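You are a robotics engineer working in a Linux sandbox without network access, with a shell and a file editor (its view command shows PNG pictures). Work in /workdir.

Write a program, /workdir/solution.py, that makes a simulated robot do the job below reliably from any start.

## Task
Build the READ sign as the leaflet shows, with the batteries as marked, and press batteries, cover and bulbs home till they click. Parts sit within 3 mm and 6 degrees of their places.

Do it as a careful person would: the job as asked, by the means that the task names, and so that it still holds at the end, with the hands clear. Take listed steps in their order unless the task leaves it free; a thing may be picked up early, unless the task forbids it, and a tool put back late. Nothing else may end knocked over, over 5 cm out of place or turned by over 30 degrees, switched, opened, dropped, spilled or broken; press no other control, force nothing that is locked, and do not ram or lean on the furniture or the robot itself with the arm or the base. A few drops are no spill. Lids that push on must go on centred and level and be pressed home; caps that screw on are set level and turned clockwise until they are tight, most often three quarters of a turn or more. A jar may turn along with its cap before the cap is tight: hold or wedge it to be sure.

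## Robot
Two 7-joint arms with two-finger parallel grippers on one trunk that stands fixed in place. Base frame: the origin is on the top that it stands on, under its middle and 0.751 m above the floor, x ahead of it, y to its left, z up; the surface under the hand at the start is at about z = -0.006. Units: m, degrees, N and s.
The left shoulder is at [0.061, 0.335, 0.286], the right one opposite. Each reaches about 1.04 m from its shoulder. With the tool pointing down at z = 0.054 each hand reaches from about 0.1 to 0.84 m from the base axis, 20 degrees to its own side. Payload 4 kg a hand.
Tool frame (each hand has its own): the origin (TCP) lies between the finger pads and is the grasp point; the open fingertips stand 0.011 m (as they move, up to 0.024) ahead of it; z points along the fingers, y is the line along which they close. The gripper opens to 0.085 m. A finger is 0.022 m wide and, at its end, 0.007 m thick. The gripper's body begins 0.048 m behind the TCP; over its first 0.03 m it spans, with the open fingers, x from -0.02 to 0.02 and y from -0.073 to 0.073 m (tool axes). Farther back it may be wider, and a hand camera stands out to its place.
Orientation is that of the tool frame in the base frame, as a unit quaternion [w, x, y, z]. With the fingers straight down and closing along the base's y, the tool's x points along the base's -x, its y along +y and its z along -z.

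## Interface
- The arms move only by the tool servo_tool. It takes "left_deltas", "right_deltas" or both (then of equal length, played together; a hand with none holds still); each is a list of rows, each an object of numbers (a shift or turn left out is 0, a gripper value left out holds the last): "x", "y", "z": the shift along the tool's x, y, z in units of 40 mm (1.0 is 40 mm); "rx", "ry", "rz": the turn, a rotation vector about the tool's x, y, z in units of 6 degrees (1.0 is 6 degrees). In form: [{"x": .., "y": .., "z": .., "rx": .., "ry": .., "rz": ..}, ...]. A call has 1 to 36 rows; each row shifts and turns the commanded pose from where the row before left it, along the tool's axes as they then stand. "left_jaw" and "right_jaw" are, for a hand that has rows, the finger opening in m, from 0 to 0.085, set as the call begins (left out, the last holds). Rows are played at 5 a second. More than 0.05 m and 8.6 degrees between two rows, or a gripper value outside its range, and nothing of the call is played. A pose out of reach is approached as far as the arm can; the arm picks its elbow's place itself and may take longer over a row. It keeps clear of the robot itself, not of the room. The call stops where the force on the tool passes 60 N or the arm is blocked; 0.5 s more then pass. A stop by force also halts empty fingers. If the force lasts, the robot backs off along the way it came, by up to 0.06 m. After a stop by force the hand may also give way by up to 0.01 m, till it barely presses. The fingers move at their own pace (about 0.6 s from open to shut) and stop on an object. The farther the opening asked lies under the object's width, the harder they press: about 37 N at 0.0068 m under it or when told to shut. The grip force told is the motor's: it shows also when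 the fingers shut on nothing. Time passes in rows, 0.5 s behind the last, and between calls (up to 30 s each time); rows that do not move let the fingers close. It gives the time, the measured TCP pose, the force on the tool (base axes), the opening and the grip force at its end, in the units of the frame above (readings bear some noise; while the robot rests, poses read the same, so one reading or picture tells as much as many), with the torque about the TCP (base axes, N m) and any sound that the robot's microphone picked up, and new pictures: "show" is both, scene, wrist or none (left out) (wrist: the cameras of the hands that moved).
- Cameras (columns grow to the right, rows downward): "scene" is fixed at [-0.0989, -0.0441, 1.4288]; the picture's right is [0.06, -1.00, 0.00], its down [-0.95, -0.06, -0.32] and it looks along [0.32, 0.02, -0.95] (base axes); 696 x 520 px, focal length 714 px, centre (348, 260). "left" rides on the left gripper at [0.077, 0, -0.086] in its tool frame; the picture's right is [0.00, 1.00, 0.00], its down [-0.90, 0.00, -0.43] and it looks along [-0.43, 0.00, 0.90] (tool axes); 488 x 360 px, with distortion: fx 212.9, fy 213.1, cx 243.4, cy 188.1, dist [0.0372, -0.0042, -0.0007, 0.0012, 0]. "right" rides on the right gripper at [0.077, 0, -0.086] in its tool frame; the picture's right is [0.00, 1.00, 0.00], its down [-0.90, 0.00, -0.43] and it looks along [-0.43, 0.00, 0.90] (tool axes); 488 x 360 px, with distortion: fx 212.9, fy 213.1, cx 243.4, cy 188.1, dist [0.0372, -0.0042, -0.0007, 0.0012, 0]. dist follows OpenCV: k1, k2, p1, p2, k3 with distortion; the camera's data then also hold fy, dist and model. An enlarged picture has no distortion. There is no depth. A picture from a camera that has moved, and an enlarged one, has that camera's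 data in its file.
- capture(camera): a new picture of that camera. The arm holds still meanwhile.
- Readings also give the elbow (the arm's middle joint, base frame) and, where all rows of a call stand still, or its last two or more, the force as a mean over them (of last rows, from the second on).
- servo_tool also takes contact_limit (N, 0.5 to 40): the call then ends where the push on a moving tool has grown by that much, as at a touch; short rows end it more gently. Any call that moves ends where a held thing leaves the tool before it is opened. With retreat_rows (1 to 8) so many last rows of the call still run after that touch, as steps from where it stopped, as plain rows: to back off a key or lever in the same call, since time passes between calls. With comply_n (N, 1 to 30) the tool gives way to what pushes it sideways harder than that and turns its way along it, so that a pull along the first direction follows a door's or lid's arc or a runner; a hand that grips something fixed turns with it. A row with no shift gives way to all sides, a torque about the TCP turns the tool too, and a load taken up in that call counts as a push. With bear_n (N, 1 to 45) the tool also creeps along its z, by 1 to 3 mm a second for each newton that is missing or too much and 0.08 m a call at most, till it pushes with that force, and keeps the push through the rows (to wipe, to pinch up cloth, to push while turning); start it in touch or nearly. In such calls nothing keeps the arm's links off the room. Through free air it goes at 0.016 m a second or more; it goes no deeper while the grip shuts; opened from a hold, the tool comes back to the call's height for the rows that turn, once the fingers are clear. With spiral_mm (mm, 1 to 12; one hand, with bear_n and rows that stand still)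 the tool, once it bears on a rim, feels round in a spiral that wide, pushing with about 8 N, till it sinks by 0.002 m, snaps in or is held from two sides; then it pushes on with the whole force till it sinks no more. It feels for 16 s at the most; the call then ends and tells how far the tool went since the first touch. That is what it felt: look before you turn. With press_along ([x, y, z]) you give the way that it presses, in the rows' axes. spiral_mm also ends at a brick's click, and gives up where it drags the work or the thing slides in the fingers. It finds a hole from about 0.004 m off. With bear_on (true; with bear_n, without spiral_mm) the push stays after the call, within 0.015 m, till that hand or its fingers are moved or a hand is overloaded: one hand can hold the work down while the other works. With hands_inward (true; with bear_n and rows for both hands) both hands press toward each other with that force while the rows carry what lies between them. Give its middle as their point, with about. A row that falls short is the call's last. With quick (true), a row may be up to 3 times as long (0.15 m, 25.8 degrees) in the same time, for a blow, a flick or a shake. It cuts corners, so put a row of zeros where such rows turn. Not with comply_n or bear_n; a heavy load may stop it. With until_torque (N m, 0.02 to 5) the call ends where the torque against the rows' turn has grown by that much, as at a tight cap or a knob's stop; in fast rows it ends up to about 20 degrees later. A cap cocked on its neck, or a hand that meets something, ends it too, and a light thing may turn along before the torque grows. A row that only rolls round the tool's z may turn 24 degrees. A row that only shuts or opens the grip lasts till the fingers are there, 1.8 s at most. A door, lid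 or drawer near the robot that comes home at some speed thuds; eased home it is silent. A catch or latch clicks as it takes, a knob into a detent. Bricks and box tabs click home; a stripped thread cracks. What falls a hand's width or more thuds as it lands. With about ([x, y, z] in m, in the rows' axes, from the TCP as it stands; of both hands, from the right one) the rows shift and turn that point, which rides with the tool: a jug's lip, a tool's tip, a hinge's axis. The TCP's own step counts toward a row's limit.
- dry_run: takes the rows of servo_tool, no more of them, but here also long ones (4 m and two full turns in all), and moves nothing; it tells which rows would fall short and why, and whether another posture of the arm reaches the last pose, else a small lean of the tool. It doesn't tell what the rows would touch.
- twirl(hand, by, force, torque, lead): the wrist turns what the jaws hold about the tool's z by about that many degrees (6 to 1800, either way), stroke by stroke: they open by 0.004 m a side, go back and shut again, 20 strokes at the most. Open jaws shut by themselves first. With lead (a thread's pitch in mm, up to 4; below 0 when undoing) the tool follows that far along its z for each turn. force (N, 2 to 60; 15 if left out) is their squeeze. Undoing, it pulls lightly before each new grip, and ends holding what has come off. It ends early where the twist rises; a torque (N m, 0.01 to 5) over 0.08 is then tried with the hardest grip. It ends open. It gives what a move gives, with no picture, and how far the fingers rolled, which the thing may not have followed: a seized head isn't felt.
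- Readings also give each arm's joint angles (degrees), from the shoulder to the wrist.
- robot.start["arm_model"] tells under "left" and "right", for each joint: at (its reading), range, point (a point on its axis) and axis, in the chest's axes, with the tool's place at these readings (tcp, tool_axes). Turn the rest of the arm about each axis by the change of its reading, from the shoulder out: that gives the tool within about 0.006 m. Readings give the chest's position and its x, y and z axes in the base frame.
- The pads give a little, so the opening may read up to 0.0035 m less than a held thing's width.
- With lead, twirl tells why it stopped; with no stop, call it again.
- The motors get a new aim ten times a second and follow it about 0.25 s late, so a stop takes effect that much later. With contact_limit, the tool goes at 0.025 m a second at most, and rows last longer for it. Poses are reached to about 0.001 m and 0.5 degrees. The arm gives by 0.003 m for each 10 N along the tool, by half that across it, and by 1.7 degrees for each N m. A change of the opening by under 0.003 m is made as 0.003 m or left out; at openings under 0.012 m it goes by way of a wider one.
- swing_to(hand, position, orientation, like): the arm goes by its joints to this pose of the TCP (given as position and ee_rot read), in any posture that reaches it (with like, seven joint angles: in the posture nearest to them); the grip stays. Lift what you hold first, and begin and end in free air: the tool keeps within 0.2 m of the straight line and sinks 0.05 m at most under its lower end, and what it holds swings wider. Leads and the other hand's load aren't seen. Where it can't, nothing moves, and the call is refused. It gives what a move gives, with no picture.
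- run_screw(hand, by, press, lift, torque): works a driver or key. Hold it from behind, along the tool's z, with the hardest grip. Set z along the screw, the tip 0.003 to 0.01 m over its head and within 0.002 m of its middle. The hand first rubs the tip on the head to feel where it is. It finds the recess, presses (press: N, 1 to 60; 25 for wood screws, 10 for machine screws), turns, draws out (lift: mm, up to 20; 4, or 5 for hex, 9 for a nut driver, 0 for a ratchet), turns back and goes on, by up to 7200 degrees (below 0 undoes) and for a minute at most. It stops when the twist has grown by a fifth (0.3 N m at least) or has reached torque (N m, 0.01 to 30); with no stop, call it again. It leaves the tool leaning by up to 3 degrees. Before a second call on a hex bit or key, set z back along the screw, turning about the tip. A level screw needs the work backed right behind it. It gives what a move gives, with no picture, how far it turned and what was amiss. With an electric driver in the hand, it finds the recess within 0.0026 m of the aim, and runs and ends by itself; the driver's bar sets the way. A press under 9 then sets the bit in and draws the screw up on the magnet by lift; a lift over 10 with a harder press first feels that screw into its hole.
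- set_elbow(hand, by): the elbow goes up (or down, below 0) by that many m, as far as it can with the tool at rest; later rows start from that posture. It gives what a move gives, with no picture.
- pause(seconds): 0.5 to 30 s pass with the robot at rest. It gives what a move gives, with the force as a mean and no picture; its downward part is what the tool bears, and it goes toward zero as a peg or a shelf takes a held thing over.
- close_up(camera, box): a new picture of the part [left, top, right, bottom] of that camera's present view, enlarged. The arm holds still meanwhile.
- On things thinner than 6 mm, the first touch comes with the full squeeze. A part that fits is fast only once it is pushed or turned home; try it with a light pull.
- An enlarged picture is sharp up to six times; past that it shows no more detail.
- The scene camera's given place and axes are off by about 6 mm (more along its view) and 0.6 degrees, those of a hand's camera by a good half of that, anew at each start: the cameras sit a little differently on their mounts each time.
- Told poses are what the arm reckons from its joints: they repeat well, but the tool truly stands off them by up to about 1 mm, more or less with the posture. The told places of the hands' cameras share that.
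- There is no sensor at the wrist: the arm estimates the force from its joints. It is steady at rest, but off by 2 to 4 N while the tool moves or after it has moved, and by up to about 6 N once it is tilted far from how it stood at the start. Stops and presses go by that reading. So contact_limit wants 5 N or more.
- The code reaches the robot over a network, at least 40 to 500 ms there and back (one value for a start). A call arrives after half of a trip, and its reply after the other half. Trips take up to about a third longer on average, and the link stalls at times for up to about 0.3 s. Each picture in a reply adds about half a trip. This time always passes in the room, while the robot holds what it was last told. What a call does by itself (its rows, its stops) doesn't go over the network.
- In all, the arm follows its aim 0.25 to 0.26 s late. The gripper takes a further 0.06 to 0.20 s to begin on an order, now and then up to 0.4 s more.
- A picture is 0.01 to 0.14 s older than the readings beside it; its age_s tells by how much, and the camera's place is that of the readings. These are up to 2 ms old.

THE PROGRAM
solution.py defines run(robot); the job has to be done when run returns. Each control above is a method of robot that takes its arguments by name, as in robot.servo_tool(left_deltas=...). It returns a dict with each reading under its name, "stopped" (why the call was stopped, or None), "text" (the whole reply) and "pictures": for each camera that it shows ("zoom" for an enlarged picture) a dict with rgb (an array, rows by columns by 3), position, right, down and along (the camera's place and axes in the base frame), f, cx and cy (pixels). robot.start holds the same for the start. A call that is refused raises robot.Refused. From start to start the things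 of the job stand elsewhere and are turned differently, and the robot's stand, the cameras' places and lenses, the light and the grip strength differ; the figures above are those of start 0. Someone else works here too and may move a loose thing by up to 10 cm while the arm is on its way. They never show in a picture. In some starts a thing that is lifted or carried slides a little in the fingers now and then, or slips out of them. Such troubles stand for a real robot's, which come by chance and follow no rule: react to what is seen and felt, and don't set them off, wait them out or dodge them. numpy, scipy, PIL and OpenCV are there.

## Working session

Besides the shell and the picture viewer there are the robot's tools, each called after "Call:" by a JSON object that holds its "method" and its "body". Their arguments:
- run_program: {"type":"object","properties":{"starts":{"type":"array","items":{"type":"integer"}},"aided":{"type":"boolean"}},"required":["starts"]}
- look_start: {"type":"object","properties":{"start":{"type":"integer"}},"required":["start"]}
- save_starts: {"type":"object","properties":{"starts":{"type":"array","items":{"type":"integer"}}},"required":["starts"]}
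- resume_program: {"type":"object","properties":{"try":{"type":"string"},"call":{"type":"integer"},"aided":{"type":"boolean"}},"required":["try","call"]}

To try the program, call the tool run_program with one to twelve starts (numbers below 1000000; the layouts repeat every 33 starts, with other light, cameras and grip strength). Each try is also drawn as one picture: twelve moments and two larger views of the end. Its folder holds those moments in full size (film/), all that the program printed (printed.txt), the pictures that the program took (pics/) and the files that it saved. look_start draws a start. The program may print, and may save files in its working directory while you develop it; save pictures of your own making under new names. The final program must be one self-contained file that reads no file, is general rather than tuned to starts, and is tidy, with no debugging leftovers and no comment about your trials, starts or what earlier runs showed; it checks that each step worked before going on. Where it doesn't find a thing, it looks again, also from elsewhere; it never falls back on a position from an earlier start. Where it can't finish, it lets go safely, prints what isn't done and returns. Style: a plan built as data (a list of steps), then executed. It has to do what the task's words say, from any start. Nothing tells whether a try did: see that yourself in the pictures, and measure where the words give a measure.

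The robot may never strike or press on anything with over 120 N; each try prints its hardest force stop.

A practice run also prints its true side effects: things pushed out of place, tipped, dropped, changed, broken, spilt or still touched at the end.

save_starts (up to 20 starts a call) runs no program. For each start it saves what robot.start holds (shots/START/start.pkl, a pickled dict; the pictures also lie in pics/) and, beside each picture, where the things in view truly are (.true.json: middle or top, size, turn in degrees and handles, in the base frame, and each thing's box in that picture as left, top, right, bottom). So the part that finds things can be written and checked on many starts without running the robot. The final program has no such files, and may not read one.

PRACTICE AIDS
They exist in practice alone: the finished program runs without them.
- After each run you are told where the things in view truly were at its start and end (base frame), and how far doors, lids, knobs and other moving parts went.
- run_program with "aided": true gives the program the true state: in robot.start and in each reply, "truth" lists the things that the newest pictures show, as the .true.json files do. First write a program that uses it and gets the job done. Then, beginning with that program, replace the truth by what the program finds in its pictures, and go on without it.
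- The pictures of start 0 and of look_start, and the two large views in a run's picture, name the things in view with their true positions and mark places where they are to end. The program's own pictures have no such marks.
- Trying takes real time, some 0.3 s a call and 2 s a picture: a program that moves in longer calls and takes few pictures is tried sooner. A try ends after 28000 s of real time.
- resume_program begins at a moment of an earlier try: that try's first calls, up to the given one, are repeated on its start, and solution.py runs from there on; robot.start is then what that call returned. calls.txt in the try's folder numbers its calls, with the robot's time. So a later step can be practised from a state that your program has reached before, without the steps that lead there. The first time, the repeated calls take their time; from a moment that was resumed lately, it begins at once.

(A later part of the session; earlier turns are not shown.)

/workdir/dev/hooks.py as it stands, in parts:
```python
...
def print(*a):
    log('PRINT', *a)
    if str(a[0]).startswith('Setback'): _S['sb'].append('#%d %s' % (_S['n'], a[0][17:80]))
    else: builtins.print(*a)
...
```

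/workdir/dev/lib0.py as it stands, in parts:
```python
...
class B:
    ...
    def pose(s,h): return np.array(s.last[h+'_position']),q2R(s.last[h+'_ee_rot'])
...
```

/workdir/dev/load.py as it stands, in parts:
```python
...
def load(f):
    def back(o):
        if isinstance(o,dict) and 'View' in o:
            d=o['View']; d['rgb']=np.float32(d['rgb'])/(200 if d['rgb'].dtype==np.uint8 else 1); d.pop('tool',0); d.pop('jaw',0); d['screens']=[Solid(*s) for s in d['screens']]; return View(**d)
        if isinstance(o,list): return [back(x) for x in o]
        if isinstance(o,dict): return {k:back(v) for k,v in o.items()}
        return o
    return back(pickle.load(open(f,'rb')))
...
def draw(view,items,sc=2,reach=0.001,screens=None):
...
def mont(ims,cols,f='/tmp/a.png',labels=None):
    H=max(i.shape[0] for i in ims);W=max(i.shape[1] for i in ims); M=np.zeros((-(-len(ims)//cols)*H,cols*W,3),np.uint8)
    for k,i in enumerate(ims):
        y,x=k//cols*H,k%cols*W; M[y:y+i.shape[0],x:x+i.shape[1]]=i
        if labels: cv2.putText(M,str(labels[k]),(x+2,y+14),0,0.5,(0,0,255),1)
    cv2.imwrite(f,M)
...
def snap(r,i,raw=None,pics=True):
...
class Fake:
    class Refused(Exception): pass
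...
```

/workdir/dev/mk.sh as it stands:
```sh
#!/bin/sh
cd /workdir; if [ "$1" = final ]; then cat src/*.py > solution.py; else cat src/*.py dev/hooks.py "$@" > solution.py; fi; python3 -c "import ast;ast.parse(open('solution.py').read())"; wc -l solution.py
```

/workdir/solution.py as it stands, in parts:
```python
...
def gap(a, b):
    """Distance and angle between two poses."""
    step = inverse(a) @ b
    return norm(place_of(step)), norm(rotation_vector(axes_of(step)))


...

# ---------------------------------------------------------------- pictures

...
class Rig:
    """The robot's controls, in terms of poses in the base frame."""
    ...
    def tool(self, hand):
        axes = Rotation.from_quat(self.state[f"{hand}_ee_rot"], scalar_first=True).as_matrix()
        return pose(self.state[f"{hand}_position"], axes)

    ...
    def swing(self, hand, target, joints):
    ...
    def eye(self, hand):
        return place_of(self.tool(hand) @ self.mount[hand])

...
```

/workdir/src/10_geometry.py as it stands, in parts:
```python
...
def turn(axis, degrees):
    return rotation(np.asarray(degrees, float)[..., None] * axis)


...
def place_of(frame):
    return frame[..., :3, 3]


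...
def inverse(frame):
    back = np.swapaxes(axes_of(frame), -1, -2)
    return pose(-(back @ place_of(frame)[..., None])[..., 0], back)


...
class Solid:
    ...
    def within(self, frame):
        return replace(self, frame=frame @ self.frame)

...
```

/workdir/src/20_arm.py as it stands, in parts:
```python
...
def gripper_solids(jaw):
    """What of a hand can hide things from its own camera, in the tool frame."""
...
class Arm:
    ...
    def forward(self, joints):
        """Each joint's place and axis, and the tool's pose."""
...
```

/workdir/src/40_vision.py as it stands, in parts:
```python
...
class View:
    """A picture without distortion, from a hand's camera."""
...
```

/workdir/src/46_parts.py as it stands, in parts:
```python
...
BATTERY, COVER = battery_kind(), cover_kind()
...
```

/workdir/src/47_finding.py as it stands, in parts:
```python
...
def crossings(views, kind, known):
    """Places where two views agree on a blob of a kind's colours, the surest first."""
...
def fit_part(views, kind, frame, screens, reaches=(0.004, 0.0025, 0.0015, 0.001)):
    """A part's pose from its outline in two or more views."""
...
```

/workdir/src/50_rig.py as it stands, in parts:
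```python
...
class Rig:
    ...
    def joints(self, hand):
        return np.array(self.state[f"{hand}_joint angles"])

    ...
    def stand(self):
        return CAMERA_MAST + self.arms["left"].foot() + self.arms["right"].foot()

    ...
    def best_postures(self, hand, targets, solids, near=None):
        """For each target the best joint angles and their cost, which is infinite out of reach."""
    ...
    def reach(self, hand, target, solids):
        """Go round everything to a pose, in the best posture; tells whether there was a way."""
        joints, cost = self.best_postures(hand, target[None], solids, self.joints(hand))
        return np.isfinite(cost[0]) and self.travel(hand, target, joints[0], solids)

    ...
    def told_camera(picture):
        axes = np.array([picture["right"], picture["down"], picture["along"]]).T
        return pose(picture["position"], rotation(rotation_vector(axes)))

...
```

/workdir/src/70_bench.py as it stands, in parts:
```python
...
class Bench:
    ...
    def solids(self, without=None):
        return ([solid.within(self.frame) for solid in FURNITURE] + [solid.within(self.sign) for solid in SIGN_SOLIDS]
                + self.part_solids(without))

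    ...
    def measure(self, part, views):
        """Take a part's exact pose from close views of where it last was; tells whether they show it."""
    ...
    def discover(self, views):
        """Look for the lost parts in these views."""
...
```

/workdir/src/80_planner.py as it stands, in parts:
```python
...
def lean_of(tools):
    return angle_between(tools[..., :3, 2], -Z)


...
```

```bash
cd /workdir; sed -n '/^def fit_held/,/^def [a-eg-z]/p' src/*.py | grep -v '^$' | head -50; sed -n '/^class Fit/,/^def /p' src/*.py | grep -v '^$'; cat > /tmp/w.py <<'E'
exec(open('dev/load.py').read())
name,rig,(h,target,solids)=snap('038_start147',29,None,False)
print(rig.joints(h),place_of(target)*1e3,target[:3,2],rig.arms[h].limits)
q,c=rig.best_postures(h,target[None],solids,rig.joints(h)); print(q,c)
class F(Fake):
    def swing_to(s,hand,position,orientation,like):
        T=rig.arms[h].forward(np.linspace(rig.joints(h),like,7))[2]
        print(np.int32(like),np.int32(np.array(position)*1e3),'lean',np.int32(lean_of(T))); raise s.Refused()
F(rig); rig.reach(h,target,solids)
E
OMP_NUM_THREADS=1 python3 /tmp/w.py; grep -c REFUSED runs/031_*/log.txt runs/026_*/log.txt | tr '\n' ' '
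```

```text
def fit_held(close, wide, kind, tool, expected, sign, screens):
    """Fits of a held part and of the sign, from a close and a wide view of each station; the holding hand's first."""
    pads, count = tool @ pose(0.015 * Z), len(close)
    skew = 3 if kind.is_round else 0.3
    spread = np.r_[0.003, 0.0001, 0.003, skew, 6, skew, SLIDE_SPREAD, 0.001,
                   [0.0001] * 3, CAMERA_SPREAD * (count - 1)]
    from_base = inverse(np.array([view.camera for view in close + wide]))
    patches = [Patch(view, kind, place_of(expected), screens) for view in close]
    results = []
    for start in (expected, climb(patches, expected, (0.1, 0.05, 0.025))[0]):
        held = inverse(pads) @ start
        own = [solid.within(start).grown(0.001) for solid in kind.solids]
        def seen_at(x):
            frames = np.repeat([nudged(pads, x) @ held, shifted(slid(sign, x[6:]), x[9] * Z)], count, 0)
            return shifted(from_base @ frames, np.tile(x[10:].reshape(count, 3), (2, 1)))
        change, hits, wanted = fit_outlines(
            [(view, kind.pieces, screens + view.screens) for view in close]
            + [(view, DECK_MARKS, screens + own + view.screens) for view in wide],
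            seen_at, spread, (0.005, 0.003, 0.002, 0.0012, 0.0008))
        results.append((Fit(nudged(pads, change) @ held, hits[:count], wanted[:count]),
                        Fit(slid(sign, change[6:]), hits[count:], wanted[count:])))
    as_expected, after_sliding = results
    return after_sliding if after_sliding[0].support > as_expected[0].support + 8 else as_expected
# ---------------------------------------------------------------- the plan
@dataclass(eq=False)
class Seat:
    """Where a part of this kind belongs, in the sign's frame."""
    kind: Kind
    pose: np.ndarray
def battery_seats():
class Fit:
    """A thing's exact pose, with the numbers of its outline's points that lie on an edge and that should."""
    pose: np.ndarray
    hits: np.ndarray
    wanted: np.ndarray
    @property
    def share(self):
        return self.hits.sum() / max(self.wanted.sum(), 20)
    @property
    def support(self):
        return self.hits.sum() - 0.6 * self.wanted.sum()
CAMERA_SPREAD = [0.0004] * 3  # how far a camera may be from its told place
SLIDE_SPREAD = [0.003, 0.003, 1]
def part_spread(kind):
[ 42.2  38.1  20.5 110.3 -91.7  71.4 132.8] [360.3   31.13  97.57] [ 0.03 -0.9  -0.44] [[-175. -126. -175.    2. -175. -117. -175.]
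 [ 175.  126.  175.  145.  175.  117.  175.]]
[[ -25.54   62.63  -40.68  134.32 -104.17   29.36 -161.9 ]] [3.32]
[  -7   40  -32  141 -111   39  -89] [308 -11 162] lean [63 64 64 63 62 61 60]
[ -12   34  -35  130  -89   38 -116] [363 -11 202] lean [63 63 62 62 61 61 60]
[ -11   32  -37  139 -102   38 -104] [308 -11 202] lean [63 64 64 64 63 62 60]
[ -13   39  -34  117  -74   38 -131] [433 -11 202] lean [63 62 61 60 60 60 60]
[  20   52   -4  136 -117   89   72] [340 -94 226] lean [63 68 73 78 82 85 88]
[  9  26 -14 124 -87  48 -41] [367 -54 233] lean [63 63 62 62 61 60 59]
[ 10  23 -16 133 -96  46 -34] [312 -54 233] lean [63 63 64 63 62 61 59]
[ 24  58 -14 121 -99  82 -39] [ 235 -163  228] lean [63 67 71 76 82 88 94]
[ -17   23  -43  136  -90   39 -122] [308 -11 247] lean [63 64 65 65 64 62 60]
[ 27  35  17 123 -58  92  77] [202  28 246] lean [63 63 63 64 66 68 71]
runs/031_start105/log.txt:50 runs/031_start77/log.txt:2 runs/031_start78/log.txt:6 runs/031_start79/log.txt:0 runs/031_start80/log.txt:21 runs/031_start82/log.txt:1 runs/031_start84/log.txt:7 runs/031_start90/log.txt:9 runs/031_start91/log.txt:0 runs/031_start95/log.txt:1 runs/031_start96/log.txt:1 runs/031_start97/log.txt:0 runs/026_start62/log.txt:1 runs/026_start66/log.txt:0 runs/026_start67/log.txt:2 runs/026_start68/log.txt:0 runs/026_start69/log.txt:0 runs/026_start70/log.txt:0 runs/026_start71/log.txt:10 runs/026_start72/log.txt:85 runs/026_start73/log.txt:40 runs/026_start74/log.txt:1 runs/026_start75/log.txt:3 runs/026_start76/log.txt:0 
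```

```bash
cd /workdir; for s in 105 80 90; do echo == $s; grep -B1 -A1 REFUSED runs/031_start$s/log.txt | cut -c1-120 | sed 's/  */ /g' | uniq -c | head -24; done; cat > dev/x8.py <<'E'

def run(robot):
    r = type('R', (), {})(); r.start = pickle.load(open('/workdir/shots/15/start.pkl', 'rb'))
    rig = Rig(r); rig.robot = robot; rig.state = robot.pause(seconds=0.5)
    h = 'left'; q0 = rig.joints(h); T0 = rig.tool(h); goal = np.array([-25.54, 62.63, -40.68, 134.32, -104.17, 29.36, -161.9])
    def to(q):
        try: rig.swing(h, rig.arms[h].forward(q)[2], q); return 'ok off%d' % np.abs(q - rig.joints(h)).max()
        except robot.Refused as e: return 'REFUSED'
        except Setback as e: return 'ok? ' + str(e)[-30:]
    tests = [q0 - np.eye(7)[6] * d for d in (60, 90, 120, 150, 175, 200, 240)] + [np.array(q, float) for q in ([9, 26, -14, 124, -87, 48, -41], [9, 26, -14, 124, -87, 48, 0], [9, 26, -14, 124, -87, 48, 60], [20, 52, -4, 136, -117, 89, 72], [27, 35, 17, 123, -58, 92, 77], [-7, 40, -32, 141, -111, 39, -89])]
    for q in tests:
        res = to(q); builtins.print(np.int32(q), 'turn %d' % gap(T0, rig.arms[h].forward(q)[2])[1], res, to(q0) if res[:2] == 'ok' else '')
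E
dev/mk.sh dev/x8.py; mkdir -p /tmp/s; python3 - <<'E'
import pickle,re
s=open('/workdir/solution.py').read(); st=pickle.load(open('/workdir/shots/15/start.pkl','rb'))
for p in st['pictures'].values(): p['rgb']=None
import numpy as np
def plain(o):
    if isinstance(o,dict): return {k:plain(v) for k,v in o.items() if k not in('truth','text')}
    if isinstance(o,(list,tuple)): return [plain(x) for x in o]
    return o.tolist() if hasattr(o,'tolist') else o
open('/workdir/solution.py','w').write(s.replace("pickle.load(open('/workdir/shots/15/start.pkl', 'rb'))",repr(plain(st))))
E
```

```text
== 105
      1  #200 swing r t565 [242. 157.7 309.4] [ 9 25 -54 137 -157 38 -118] off1 w28.5 
      7  REFUSED swing_to right it found no way there; nothing moved
      1  #201 swing r t573 [460.7 129.3 295.7] [ -8 43 -47 112 -101 32 -131] off0 w28.5 
      1 --
      1  #205 swing l t607 [295.1 410.4 453.1] [-24 -1 -10 82 4 108 92] off7 w58.5 
      1  REFUSED swing_to left it found no way there; nothing moved
      1  #206 swing l t612 [ 388.2 -115.6 450.4] [ 38 29 -17 43 -3 97 155] off0 w58.5 
      1  REFUSED swing_to left it found no way there; nothing moved
      1  #207 swing l t615 [ 473.9 -274. 448.1] [ 44 44 -11 24 -11 82 140] off3 w58.5 
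      1  REFUSED swing_to left it found no way there; nothing moved
      1  #208 swing l t618 [316.1 -39.4 271.1] [ 50 46 -24 55 21 112 139] off0 w58.5 
      1  REFUSED swing_to left it found no way there; nothing moved
      1  #209 swing l t620 [316.2 -40. 225.2] [ 50 48 -24 60 21 106 138] off1 w58.5 
      4  REFUSED swing_to left it found no way there; nothing moved
      1  #210 swing l t624 [315.7 -40.2 270.5] [ 50 46 -24 55 21 112 139] off1 w58.5 
      5  REFUSED swing_to left it found no way there; nothing moved
      1  #211 swing l t628 [315.9 -40.2 270.1] [ 50 46 -24 55 21 112 139] off0 w58.5 
      2  REFUSED swing_to left it found no way there; nothing moved
      1  #212 swing l t630 [329.6 -40.7 240.7] [ 49 48 -24 56 22 109 140] off0 w58.5 
      9  REFUSED swing_to left it found no way there; nothing moved
      1  #213 swing l t636 [329.5 -40.7 240.7] [ 49 48 -24 56 22 109 140] off0 w58.5 
     11  REFUSED swing_to left it found no way there; nothing moved
      1  #214 swing l t643 [329.5 -40.7 240.7] [ 49 48 -24 56 22 109 140] off0 w58.5 
      5  REFUSED swing_to left it found no way there; nothing moved
== 80
      1  #425 swing r t1042 [238.6 -36.4 205.3] [75 28 0 98 20 79 8] off0 w23.6 
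      1  REFUSED swing_to right it found no way there; nothing moved
      1  #428 swing r t1047 [226. -33.3 200. ] [ 20 11 -41 119 6 44 -49] off3 w23.6 
      1 --
      1  #780 swing r t1926 [ 299. -210.3 225.6] [ 9 17 -1 108 -12 78 81] off1 w28.8 
      2  REFUSED swing_to right it found no way there; nothing moved
      1  #783 swing r t1928 [ 299.1 -210.4 225.6] [ 9 17 -1 108 -12 78 81] off0 w28.8 
      1  REFUSED swing_to right it found no way there; nothing moved
      1  #784 swing r t1930 [ 293.2 -168.1 223.9] [ 23 23 -1 101 -8 84 68] off0 w28.8 
      1  REFUSED swing_to right it found no way there; nothing moved
      1  #785 swing r t1932 [ 285.9 -126. 222. ] [36 30 -1 92 -4 91 55] off0 w28.8 
      1  REFUSED swing_to right it found no way there; nothing moved
      1  #786 swing r t1934 [279. -84.5 220.2] [47 37 -1 83 1 98 42] off0 w28.8 
      1  REFUSED swing_to right it found no way there; nothing moved
      1  #787 swing r t1935 [293.3 -92.1 221.3] [46 37 -1 82 1 99 44] off0 w28.8 
      3  REFUSED swing_to right it found no way there; nothing moved
      1  #788 swing r t1937 [349.4 -84.2 220. ] [ 42 43 0 71 4 104 48] off1 w28.8 
      3  REFUSED swing_to right it found no way there; nothing moved
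      1  #789 swing r t1940 [292. -52.9 218.6] [ 54 43 0 73 6 105 36] off0 w28.8 
      1  REFUSED swing_to right it found no way there; nothing moved
      1  #790 swing r t1941 [291.9 -50.4 218.6] [ 54 43 0 73 6 105 36] off0 w28.8 
      2  REFUSED swing_to right it found no way there; nothing moved
      1  #791 swing r t1943 [311.7 -60.2 219.1] [ 50 44 0 72 5 105 40] off0 w28.8 
      1  REFUSED swing_to right it found no way there; nothing moved
== 90
      1  #97 servo r t252 [ 445.7 -134.7 85.5] F[2.2, 0.3, -2.7] w13.6 {'contact_limit': 30} 
      4  REFUSED swing_to right it found no way there; nothing moved
      1  #98 swing r t259 [ 416. -123.4 88.2] [ -31 51 -36 139 -123 28 -66] off0 w13.6 
      2  REFUSED swing_to right it found no way there; nothing moved
      1  #99 swing r t264 [418.7 -91.4 103.6] [ -26 48 -34 133 -103 29 0] off2 w13.6 
      2  REFUSED swing_to right it found no way there; nothing moved
      1  #100 swing r t271 [378. -80.5 104. ] [-22 47 -30 132 -84 32 71] off0 w13.6 
      1 --
      1  #547 swing l t1519 [175.6 155.1 153. ] [ 78 46 45 107 -19 90 -155] off0 w23.1 
      1  REFUSED swing_to left it found no way there; nothing moved
      1  #548 swing l t1528 [161.5 -0.7 170.1] [88 34 6 94 10 79 -8] off2 w23.1 
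2418 solution.py
```

Call:
{"method": "resume_program", "body": {"try": "038_start147", "call": 209}}

```text
start 147: the program ran to its end; ended at 593 s after 22 calls; force stops 0; side effects: sign cover is still touched; picture: runs/039_start147/film.png
truly, at the start (base frame, m): teal letter middle [0.405, -0.269, 0.054], turned -88.0 degrees; yellow letter middle [0.408, -0.369, 0.054], turned -88.0 degrees; purple letter middle [0.3, -0.272, 0.054], turned -88.0 degrees; pink letter middle [0.303, -0.372, 0.054], turned -88.0 degrees; rechargeable battery middle [0.431, -0.046, 0.014], turned -152.0 degrees; rechargeable battery middle [0.504, 0.088, 0.014], turned -123.0 degrees; battery cover middle [0.522, -0.086, 0.017], turned 108.0 degrees; pink bulb middle [0.342, 0.301, 0.029], turned -88.0 degrees; pink bulb middle [0.164, 0.096, 0.01], turned 142.0 degrees; yellow bulb middle [0.195, 0.375, 0.012], turned -141.0 degrees; yellow bulb middle [0.233, 0.237, 0.017], turned 43.0 degrees; teal bulb middle [0.458, 0.233, 0.017], turned 98.0 degrees; teal bulb middle [0.417, 0.335, 0.017], turned -169.0 degrees; purple bulb middle [0.397, 0.399, 0.016], turned 152.0 degrees; purple bulb middle [0.398, 0.253, 0.017], turned 61.0 degrees; poppy card middle [0.682, 0.16, 0.146], turned 2.0 degrees
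truly, at the end (base frame, m): teal letter middle [0.405, -0.269, 0.054], turned -88.0 degrees; yellow letter middle [0.408, -0.369, 0.054], turned -88.0 degrees; purple letter middle [0.3, -0.272, 0.054], turned -88.0 degrees; pink letter middle [0.303, -0.372, 0.054], turned -88.0 degrees; rechargeable battery middle [0.361, 0.007, 0.042], turned -88.0 degrees; rechargeable battery middle [0.363, -0.057, 0.042], turned -88.0 degrees; battery cover middle [0.362, -0.198, 0.203], turned 81.0 degrees; pink bulb middle [0.342, 0.302, 0.029], turned -88.0 degrees; pink bulb middle [0.164, 0.096, 0.01], turned 142.0 degrees; yellow bulb middle [0.233, 0.237, 0.017], turned 43.0 degrees; teal bulb middle [0.458, 0.233, 0.017], turned 98.0 degrees; teal bulb middle [0.417, 0.335, 0.017], turned -169.0 degrees; purple bulb middle [0.398, 0.399, 0.016], turned 152.0 degrees; purple bulb middle [0.398, 0.253, 0.017], turned 61.0 degrees; sign base middle [0.312, -0.027, 0.027], turned -88.0 degrees; wing nut middle [0.581, -0.058, 0.141], turned -88.0 degrees
[ 42  38  20 110 -91  71  72] turn 60 ok off0 ok off0
[ 42  38  20 110 -91  71  42] turn 90 ok off2 ok off2
[ 42  38  20 110 -91  71  12] turn 120 ok off1 ok off2
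[ 42  38  20 110 -91  71 -17] turn 150 ok off2 ok off1
[ 42  38  20 110 -91  71 -42] turn 175 REFUSED 
[ 42  38  20 110 -91  71 -67] turn 159 REFUSED 
[  42   38   20  110  -91   71 -107] turn 119 REFUSED 
[  9  26 -14 124 -87  48 -41] turn 179 REFUSED 
[  9  26 -14 124 -87  48   0] turn 139 ok off1 ok off2
[  9  26 -14 124 -87  48  60] turn 80 ok off0 ok off2
[  20   52   -4  136 -117   89   72] turn 113 ok off0 ok off2
[ 27  35  17 123 -58  92  77] turn 72 ok off3 ok off2
[  -7   40  -32  141 -111   39  -89] turn 90 REFUSED
```

```bash
cd /workdir; cat > dev/c147.py <<'E'
exec(open('dev/load.py').read())
name,rig,_=snap('038_start147',29,None,False); name,pl,a=snap('038_start147',28,None,False); bench=pl.bench; part=a[0].part
def V(n,h,jaw):
    f='/workdir/runs/037_start147/pics/%d_zoom.png'%n; j=json.load(open(f[:-4]+'.json')); C=Rig.told_camera(j); tool=C@inverse(rig.mount[h])
    v=View(h,np.float32(cv2.imread(f)[...,::-1]/255/rig.tint[h]),j['f'],np.array([j['cx'],j['cy']])-.5,C@rig.mount_error[h],[s.within(tool) for s in gripper_solids(jaw)]+rig.stand()); v.tool=tool; return v
E
cat > /tmp/w.py <<'E'
exec(open('dev/c147.py').read())
print(json.load(open('/workdir/runs/037_start147/pics/237_zoom.json')).keys())
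views=[V(n,'right',.02) for n in (237,241,244)]
c=crossings(views,COVER,[])[:3]; print(np.array(c)*1e3)
part.is_carried=False; part.pose=None; bench.discover(views); print(part.pose)
ok=bench.measure(part,views); T=part.pose; print(ok,T)
ims=[]
for roll in (0,180):
    f=fit_part(views,COVER,T@pose(axes=turn(Y,roll)),bench.solids(part)); print(roll,f.hits,f.wanted,f.support); ims+=[draw(v,[(COVER.pieces,f.pose)],1) for v in views]
mont(ims,3)
E
OMP_NUM_THREADS=1 python3 /tmp/w.py; sed -n '/    def outline/,/^def /p' src/40_vision.py | grep -v '^$'
```

```text
dict_keys(['position', 'right', 'down', 'along', 'f', 'cx', 'cy', 'age_s'])
[[ 156.03 -105.35   88.76]
 [  45.83  -35.89   32.83]
 [ 140.    -67.72  146.49]]
[[ 0.9  -0.03 -0.44  0.16]
 [ 0.45  0.03  0.89 -0.11]
 [-0.01 -1.    0.04  0.06]
 [ 0.    0.    0.    1.  ]]
True [[ 0.87  0.   -0.5   0.16]
 [ 0.5   0.    0.87 -0.11]
 [ 0.   -1.    0.    0.06]
 [ 0.    0.    0.    1.  ]]
0 [94 57 90] [96 78 92] 81.4
180 [106  56  60] [117  77  63] 67.80000000000001
    def outline(self, pieces, seen_at):
        """Points round the pieces (in their own frame), outward directions in the picture, colours."""
        hulls, rims = [], []
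        for piece in far_to_near(pieces, seen_at):
            flat = self.pixels(apply(seen_at, piece.points))
            order = cv2.convexHull(np.float32(flat), returnPoints=False)[:, 0]
            loop = np.r_[order, order[0]]
            sides = np.diff(flat[loop], axis=0)
            outward = unit(sides[:, ::-1] * [1, -1])
            hulls.append((outward, dot(outward, flat[order])))
            walked = np.r_[0, np.cumsum(norm(sides))]
            count = int(np.clip(walked[-1] / 5, 12, 90))
            stations = (np.arange(count) + 0.5) * walked[-1] / count
            side = np.clip(np.searchsorted(walked, stations) - 1, 0, len(sides) - 1)
            share = ((stations - walked[side]) / np.maximum(norm(sides[side]), 1e-9))[:, None]
            points = piece.points[loop[side]] * (1 - share) + piece.points[loop[side + 1]] * share
            rims.append((points, outward[side], piece.colour))
        for i, (points, outward, colour) in enumerate(rims):
            flat = self.pixels(apply(seen_at, points))
            free = self.shows(flat, 4)
            for normals, offsets in hulls[:i]:
                free &= ((flat + 2 * outward) @ normals.T - offsets).max(1) > 1
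            for normals, offsets in hulls[i + 1:]:
                free &= (flat @ normals.T - offsets).max(1) > 1
            if free.any():
                yield points[free], outward[free], colour
        eye = place_of(inverse(seen_at))
        for crease in (crease for piece in pieces for crease in piece.creases):
            if all(angle_between(eye - crease.start, face) < 82 for face in crease.faces):
                run = np.diff(self.pixels(apply(seen_at, np.array([crease.start, crease.end]))), axis=0)
                points = np.linspace(crease.start, crease.end, int(np.clip(norm(run[0]) / 8, 4, 36)))[1:-1]
                points = points[self.shows(self.pixels(apply(seen_at, points)), 4)]
                yield points, unit(run[:, ::-1] * [1, -1]).repeat(len(points), 0), None
    def edges(self, pieces, seen_at, reach, screens):
        """Model points, edge pixels found within reach of them, directions; and the share found."""
        found, wanted = [np.zeros((0, 7))], 0
        for points, outward, colour in self.outline(pieces, seen_at):
            clear = in_sight(place_of(self.camera), apply(self.camera @ seen_at, points), screens)
            if not clear.any():
                continue
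            points, outward = points[clear], outward[clear]
            local = apply(seen_at, points)
            span = max(2.0, reach * self.focus / local[:, 2].mean())
            steps = np.arange(-span - 3, span + 3.01, 0.5)
            middle = self.pixels(local)
            line = middle[:, None] + steps[:, None] * outward[:, None]
            strip = np.mean([self.colours_at(line + aside * outward[:, None, ::-1] * [1, -1])
                             for aside in (-1.5, 0, 1.5)], 0)
            slope = 2 * norm(ndimage.gaussian_filter1d(strip, 1.6, axis=1, order=1))
            drop = np.ones_like(slope)
            if colour:
                inside = ndimage.uniform_filter1d(likeness(strip, colour), 3, axis=1)
                drop = np.roll(inside, 5, 1) - np.roll(inside, -5, 1)
            peak = (slope >= np.roll(slope, 1, 1)) & (slope > np.roll(slope, -1, 1)) & (np.abs(steps) <= span)
            merit = peak * (drop > 0.15) * (slope > 0.012) * drop * np.sqrt(slope) * np.exp(-(steps / span) ** 2)
            best, rows = merit.argmax(1), np.arange(len(points))
            before, top, after = (slope[rows, best + k] for k in (-1, 0, 1))
            offset = steps[best] + 0.25 * (after - before) / np.maximum(2 * top - before - after, 1e-9)
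            found.append(np.hstack([points, middle + offset[:, None] * outward, outward])[merit.max(1) > 0])
            wanted += len(points)
        return np.vstack(found), wanted
    def misses(self, edges, seen_at):
        """By how many pixels the model's points miss their edges."""
        return dot(self.pixels(apply(seen_at, edges[:, :3])) - edges[:, 3:5], edges[:, 5:])
def fit_outlines(sightings, seen_at, spread, reaches):
```

View /tmp/a.png

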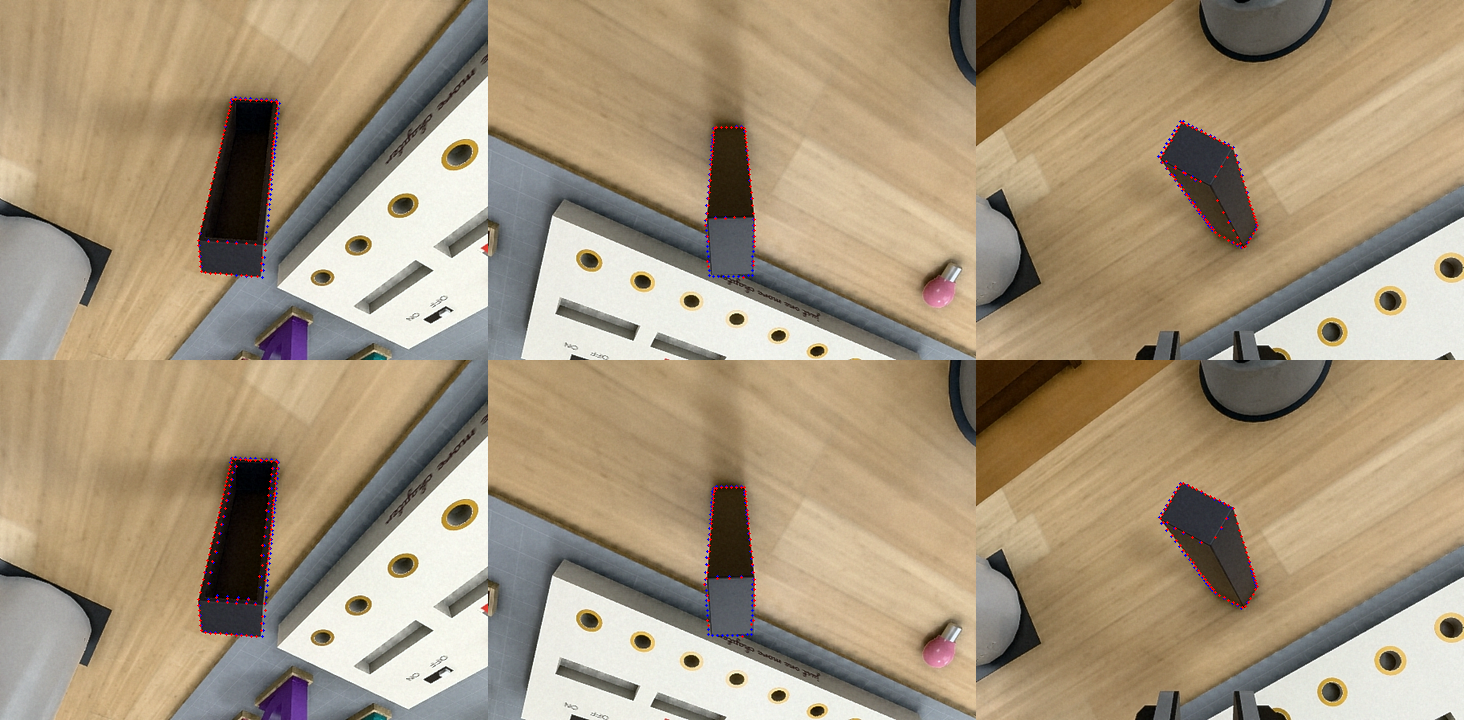

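```bash
cd /workdir && ls && ls dev src && wc -l src/*.py && cat dev/mk.sh
```

```text
dev
pics
runs
shots
solution.py
src
start0
dev:
allt.pkl
c147.py
c28.py
cal0.py
cal007.pkl
dbg.py
ed.py
exp_lib.py
final_037.py
frames.pkl
hooks.py
lay.py
lg
lib0.py
load.py
mk.sh
mont.py
pm.py
reg.py
s28.py
syn.py
x1.py
x2.py
x3.py
x4.py
x5.py
x6.py
x7.py
x8.py

src:
10_geometry.py
20_arm.py
40_vision.py
45_kit.py
46_parts.py
47_finding.py
48_plan.py
50_rig.py
60_sign.py
70_bench.py
75_lookout.py
80_planner.py
90_builder.py
   203 src/10_geometry.py
   151 src/20_arm.py
   214 src/40_vision.py
    41 src/45_kit.py
   140 src/46_parts.py
   215 src/47_finding.py
    33 src/48_plan.py
   342 src/50_rig.py
    98 src/60_sign.py
   205 src/70_bench.py
   145 src/75_lookout.py
   266 src/80_planner.py
   257 src/90_builder.py
  2310 total
#!/bin/sh
cd /workdir; if [ "$1" = final ]; then cat src/*.py > solution.py; else cat src/*.py dev/hooks.py "$@" > solution.py; fi; python3 -c "import ast;ast.parse(open('solution.py').read())"; wc -l solution.py
```

```bash
cd /workdir && cat src/10_geometry.py src/20_arm.py
```

```text
"""Builds the READ sign: batteries, cover, letters and bulbs, in the leaflet's order.

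Lengths are in m, angles in degrees, forces in N. A pose is a 4 x 4 matrix; most
functions also take stacks of poses.
"""
import copy
import itertools
from contextlib import suppress
from dataclasses import dataclass, field, replace

import cv2
import numpy as np
from scipy import ndimage
from scipy.optimize import least_squares
from scipy.sparse.csgraph import dijkstra
from scipy.spatial.transform import Rotation

# ---------------------------------------------------------------- geometry

X, Y, Z = np.eye(3)
ORIGIN = np.zeros(3)
DOWN = np.diag([1.0, -1.0, -1.0])  # fingers down, hand camera toward +x


def norm(v):
    return np.linalg.norm(v, axis=-1)


def unit(v):
    return v / np.maximum(norm(v), 1e-12)[..., None]


def dot(a, b):
    return np.sum(a * b, axis=-1)


def heading(v):
    return np.degrees(np.arctan2(v[..., 1], v[..., 0]))


def angle_between(a, b):
    return np.degrees(np.arccos(np.clip(dot(unit(a), unit(b)), -1, 1)))


def rotation(vector):
    """Rotation matrices of rotation vectors."""
    vector = np.asarray(vector, float)
    flat = Rotation.from_rotvec(vector.reshape(-1, 3), degrees=True).as_matrix()
    return flat.reshape(vector.shape + (3,))


def rotation_vector(matrix):
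    return Rotation.from_matrix(matrix).as_rotvec(degrees=True)


def turn(axis, degrees):
    return rotation(np.asarray(degrees, float)[..., None] * axis)


def shortest_turn(a, b):
    """The least rotation that takes direction a to direction b."""
    return turn(unit(np.cross(a, b)), angle_between(a, b))


def pose(position=ORIGIN, axes=np.eye(3)):
    position = np.asarray(position, float)
    out = np.zeros(np.broadcast_shapes(position.shape[:-1], axes.shape[:-2]) + (4, 4))
    out[..., :3, :3], out[..., :3, 3], out[..., 3, 3] = axes, position, 1
    return out


def place_of(frame):
    return frame[..., :3, 3]


def axes_of(frame):
    return frame[..., :3, :3]


def inverse(frame):
    back = np.swapaxes(axes_of(frame), -1, -2)
    return pose(-(back @ place_of(frame)[..., None])[..., 0], back)


def apply(frame, points):
    """Points (n, 3) given in a frame, as seen from outside it."""
    return points @ np.swapaxes(axes_of(frame), -1, -2) + place_of(frame)[..., None, :]


def at(frame, point):
    return axes_of(frame) @ np.asarray(point, float) + place_of(frame)


def shifted(frame, by):
    return pose(place_of(frame) + by, axes_of(frame))


def nudged(frame, change):
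    """A frame moved by a shift and a rotation vector along its own axes."""
    return frame @ pose(change[:3], rotation(change[3:6]))


def slid(frame, change):
    """A frame moved along its x and y and turned about its z."""
    return frame @ pose([change[0], change[1], 0], turn(Z, change[2]))


def gap(a, b):
    """Distance and angle between two poses."""
    step = inverse(a) @ b
    return norm(place_of(step)), norm(rotation_vector(axes_of(step)))


def combinations(*choices):
    """One column for each list of choices, with a row for each way to combine them."""
    return np.array(list(itertools.product(*choices)), float).T


def circle(radius, count=32):
    return turn(Z, np.arange(count) * 360 / count) @ (radius * X)


def sphere(radius, count):
    """Points spread evenly over a ball."""
    height = np.linspace(-1, 1, count)[:, None]
    return radius * (height * Z + np.sqrt(1 - height ** 2) * (turn(Z, 137.508 * np.arange(count)) @ X))


@dataclass
class Solid:
    """A box with rounded edges; a flat one is a capsule or a ball."""
    frame: np.ndarray
    half: np.ndarray
    radius: float = 0.0

    @classmethod
    def box(cls, low, high, radius=0.0):
        low, high = np.array(low, float), np.array(high, float)
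        return cls(pose((low + high) / 2), (high - low) / 2 - radius, radius)

    @classmethod
    def rod(cls, a, b, radius):
        a, b = np.array(a, float), np.array(b, float)
        return cls(pose((a + b) / 2, shortest_turn(Z, b - a)), Z * norm(b - a) / 2, radius)

    def within(self, frame):
        return replace(self, frame=frame @ self.frame)

    def grown(self, by):
        return replace(self, radius=self.radius + by)

    def beyond_faces(self, local):
        return np.abs(local) - self.half

    def distance(self, points):
        out = self.beyond_faces((points - place_of(self.frame)) @ axes_of(self.frame))
        return norm(np.maximum(out, 0)) + np.minimum(out.max(-1), 0) - self.radius


class Cylinder(Solid):
    """The cylinder along z that fills the box."""

    def beyond_faces(self, local):
        return np.stack([norm(local[..., :2]), np.abs(local[..., 2])], -1) - self.half[1:]


def balls_in(low, high, radius):
    """Rows of (x, y, z, radius) that fill a box."""
    spans = []
    for a, b in zip(np.minimum(low, high) + radius, np.maximum(low, high) - radius):
        count = int(np.ceil((b - a) / (1.7 * radius) - 1e-6)) + 1
        spans.append(np.linspace(a, b, count) if count > 1 else [(a + b) / 2])
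    return combinations(*spans, [radius]).T


def moved_balls(frame, balls):
    centres = apply(frame, balls[:, :3])
    return np.concatenate([centres, np.broadcast_to(balls[:, 3:], centres.shape[:-1] + (1,))], -1)


def clearances(balls, solids, cap=0.06):
    """How far each ball is from the nearest solid, up to cap."""
    flat = balls.reshape(-1, 4)
    room = np.full(len(flat), cap)
    columns = np.ascontiguousarray(flat.T)
    low = (columns[:3] - columns[3]).min(1, initial=np.inf)
    high = (columns[:3] + columns[3]).max(1, initial=-np.inf)
    for solid in solids:
        reach = np.abs(axes_of(solid.frame)) @ solid.half + solid.radius + cap
        if np.any((place_of(solid.frame) - reach > high) | (place_of(solid.frame) + reach < low)):
            continue
        near = np.ones(len(flat), bool)
        for column, middle, span in zip(columns, place_of(solid.frame), reach):
            near &= np.abs(column - middle) < span + columns[3]
        close = flat[near]
        room[near] = np.minimum(room[near], solid.distance(close[:, :3]) - close[:, 3])
    return room.reshape(balls.shape[:-1])


def clearance(balls, solids, cap=0.06):
    return clearances(balls, solids, cap).min(-1)


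# ---------------------------------------------------------------- the robot's build

HANDS = ("left", "right")
OTHER = {"left": "right", "right": "left"}
ELBOW, WRIST = 3, 5  # the joints that bend them
WIDEST_JAW = 0.085
CAMERA_MAST = [Solid.rod([0, 0, 0.1], [-0.24, 0, 1.0], 0.025),
               Solid.box([-0.12, -0.03, 0.06], [0.085, 0.03, 0.125]),
               Solid.box([-0.065, -0.065, -0.05], [0.065, 0.065, 0.08], 0.03)]
BEHIND_MAST = Solid.box([-1, -0.02, -0.3], [0, 0.02, 1]).within(pose([0, 0, 0.1], turn(Y, -15)))


def fingertip(jaw):
    """How far the fingertips stand ahead of the TCP at this opening."""
    return np.sqrt(0.0571 ** 2 - (jaw / 2 - 0.0052) ** 2) - 0.0324


def finger_balls(jaw):
    """The two pads and their backs, in the tool frame."""
    inner, tip = jaw / 2, fingertip(jaw)
    one = np.vstack([
        balls_in([-0.0113, inner, tip - 0.003], [0.0113, inner + 0.0075, tip + 0.0003], 0.0019),
        balls_in([-0.011, inner, tip - 0.037], [0.011, inner + 0.0075, tip - 0.002], 0.00375),
        balls_in([-0.0075, inner + 0.005, tip - 0.04], [0.0075, inner + 0.0142, tip - 0.004], 0.0046)])
    return np.vstack([one, one * [1, -1, 1, 1]])


def gripper_balls(jaw):
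    """Knuckles, palm, cameras and wrist, in the tool frame."""
    inner, tip = jaw / 2, fingertip(jaw)
    link = np.linspace([0.006, inner + 0.025, tip - 0.05, 0.009],
                       [0.006, min(0.061, 0.052 + inner / 2), -0.062 - 0.55 * inner, 0.01], 5)
    one = np.vstack([
        balls_in([-0.02, inner, tip - 0.051], [0.02, inner + 0.016, tip - 0.036], 0.008),
        balls_in([-0.02, 0.6 * inner, tip - 0.07], [0.02, 0.6 * inner + 0.02, tip - 0.05], 0.01),
        link, link * [-1, 1, 1, 1]])
    return np.vstack([
        one, one * [1, -1, 1, 1],
        balls_in([-0.021, -0.044, -0.11], [0.021, 0.044, -0.048], 0.021),
        balls_in([-0.058, -0.02, -0.121], [-0.03, 0.02, -0.079], 0.012),
        balls_in([0.03, -0.048, -0.172], [0.083, 0.048, -0.138], 0.017),
        balls_in([-0.042, -0.042, -0.3], [0.042, 0.042, -0.085], 0.042),
        [[0.081, 0, -0.099, 0.021], [0.052, 0, -0.115, 0.012]]])


def hand_balls(jaw):
    return np.vstack([finger_balls(jaw), gripper_balls(jaw)])


def gripper_solids(jaw):
    """What of a hand can hide things from its own camera, in the tool frame."""
    inner, tip = jaw / 2, fingertip(jaw)
    one = [Solid.box([-0.011, inner, tip - 0.038], [0.011, inner + 0.0075, tip]),
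           Solid.box([-0.0075, inner, tip - 0.04], [0.0075, inner + 0.014, tip - 0.004]),
           Solid.box([-0.02, inner, tip - 0.1], [0.02, inner + 0.034, tip - 0.037], 0.006),
           Solid.rod([0, inner + 0.025, tip - 0.052], [0, 0.057, -0.062 - 0.55 * inner], 0.014)]
    palm = Solid.box([-0.02, -0.043, -0.1], [0.02, 0.043, -0.048], 0.008)
    return [palm] + one + [solid.within(pose(axes=turn(Z, 180))) for solid in one]


class Arm:
    """Kinematics of one arm, in the base frame."""

    def __init__(self, model, chest):
        self.known = np.array(model["at"])
        self.limits = np.array(model["range"]).T
        self.points = apply(chest, np.array(model["point"]))
        self.axes = unit(np.array(model["axis"]) @ axes_of(chest).T)
        self.tool = chest @ pose(model["tcp"], rotation(rotation_vector(np.array(model["tool_axes"]).T)))
        points, axes, tool = self.forward(np.zeros(7))
        self.shoulder = np.r_[points[0, :2], points[1, 2]]
        self.lengths = np.diff([points[1, 2], points[3, 2], points[5, 2], tool[2, 3]])
        self.signs = np.sign(axes.sum(-1))
        self.upright_axes = axes_of(tool)

    def forward(self, joints):
        """Each joint's place and axis, and the tool's pose."""
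        chain, points, axes = pose(np.zeros(joints.shape[:-1] + (3,))), [], []
        for i, (point, axis) in enumerate(zip(self.points, self.axes)):
            points.append(at(chain, point))
            axes.append(axes_of(chain) @ axis)
            swing = turn(axis, joints[..., i] - self.known[i])
            chain = chain @ pose(point - swing @ point, swing)
        return np.stack(points, -2), np.stack(axes, -2), chain @ self.tool

    def follow(self, joints, target, steps=4):
        """The joint angles near the given ones that reach the target, and whether they do."""
        for step in range(steps + 1):
            points, axes, tool = self.forward(joints)
            twist = np.cross(axes_of(tool), axes_of(target), axis=-2).sum(-1) / 2
            miss = np.concatenate([place_of(target) - place_of(tool), 0.3 * twist], -1)
            if step < steps:
                slope = np.concatenate([np.cross(axes, place_of(tool)[..., None, :] - points), 0.3 * axes], -1)
                damped = np.swapaxes(slope, -1, -2) @ slope + 1e-4 * np.eye(6)
                joints = joints + np.degrees(slope @ np.linalg.solve(damped, miss[..., None]))[..., 0]
        return joints, norm(miss) < 0.001

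    def postures(self, targets, swivels):
        """Joint angles (target, swivel, 7) with the elbow swung so far from its highest place."""
        upper, fore, hand = self.lengths
        targets = targets[:, None]
        reach = place_of(targets) - hand * targets[..., :3, 2] - self.shoulder
        span, out = np.clip(norm(reach), 0.15, upper + fore - 0.002), unit(reach)
        hinge = (turn(out, swivels) @ unit(np.cross(Z, out))[..., None])[..., 0]
        lift = np.degrees(np.arccos((upper ** 2 + span ** 2 - fore ** 2) / (2 * upper * span)))
        bend = np.degrees(np.arccos((span ** 2 - upper ** 2 - fore ** 2) / (2 * upper * fore)))
        along = (turn(hinge, -lift) @ out[..., None])[..., 0]
        shoulder = np.stack([np.cross(hinge, along), hinge, along], -1)
        wrist = np.swapaxes(shoulder @ turn(Y, bend), -1, -2) @ axes_of(targets) @ self.upright_axes.T
        joints = np.stack([*self.ball_joint(shoulder), bend + 0 * swivels, *self.ball_joint(wrist)], -1)
        twisted = np.abs(joints[..., 2]) > 90
        joints[twisted, :3] = self.bent_back(joints[twisted, :3])
        return self.follow(joints * self.signs, targets, 2)

    @staticmethod
    def ball_joint(axes):
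        return heading(axes[..., 2]), angle_between(axes[..., 2], Z), heading(axes[..., 2, :] * [-1, 1, 1])

    @staticmethod
    def bent_back(angles):
        """The other three angles that give a ball joint the same turn."""
        return (angles * [1, -1, 1] + [0, 180, 0]) % 360 - 180

    def slack(self, joints):
        """How far each joint is from its nearer limit."""
        return np.minimum(joints - self.limits[0], self.limits[1] - joints)

    def link_balls(self, points):
        """The elbow and the forearm."""
        shares = np.linspace(0, 1, 7)[:, None]
        centres = points[..., 3:4, :] * (1 - shares) + points[..., 5:6, :] * shares
        return np.concatenate([centres, np.full(centres.shape[:-1] + (1,), 0.056)], -1)

    def foot(self):
        x, y, z = self.shoulder
        return [Solid.rod([x, y, 0], [x, y, 0.15], 0.049), Solid.rod([x, y, 0.22], [x, y, z], 0.068),
                Solid.box([x - 0.055, y - 0.055, -0.02], [x + 0.055, y + 0.055, 0])]

    def berth(self):
        """The space round the foot that the robot keeps its hands out of."""
        x, y, z = self.shoulder
        return [Solid.rod([x, y, 0.035], [x, y, 0.15], 0.057), Solid.rod([x, y, 0.22], [x, y, z], 0.074)]

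    def solids(self, joints):
        """The arm up to its gripper."""
        points, _, tool = self.forward(joints)
        return [Solid.rod(points[1], points[3], 0.062), Solid.rod(points[3], points[5], 0.056),
                Solid.rod(points[5], at(tool, -0.12 * Z), 0.045),
                Solid.box([-0.06, -0.05, -0.175], [0.1, 0.05, -0.075], 0.02).within(tool)]
```

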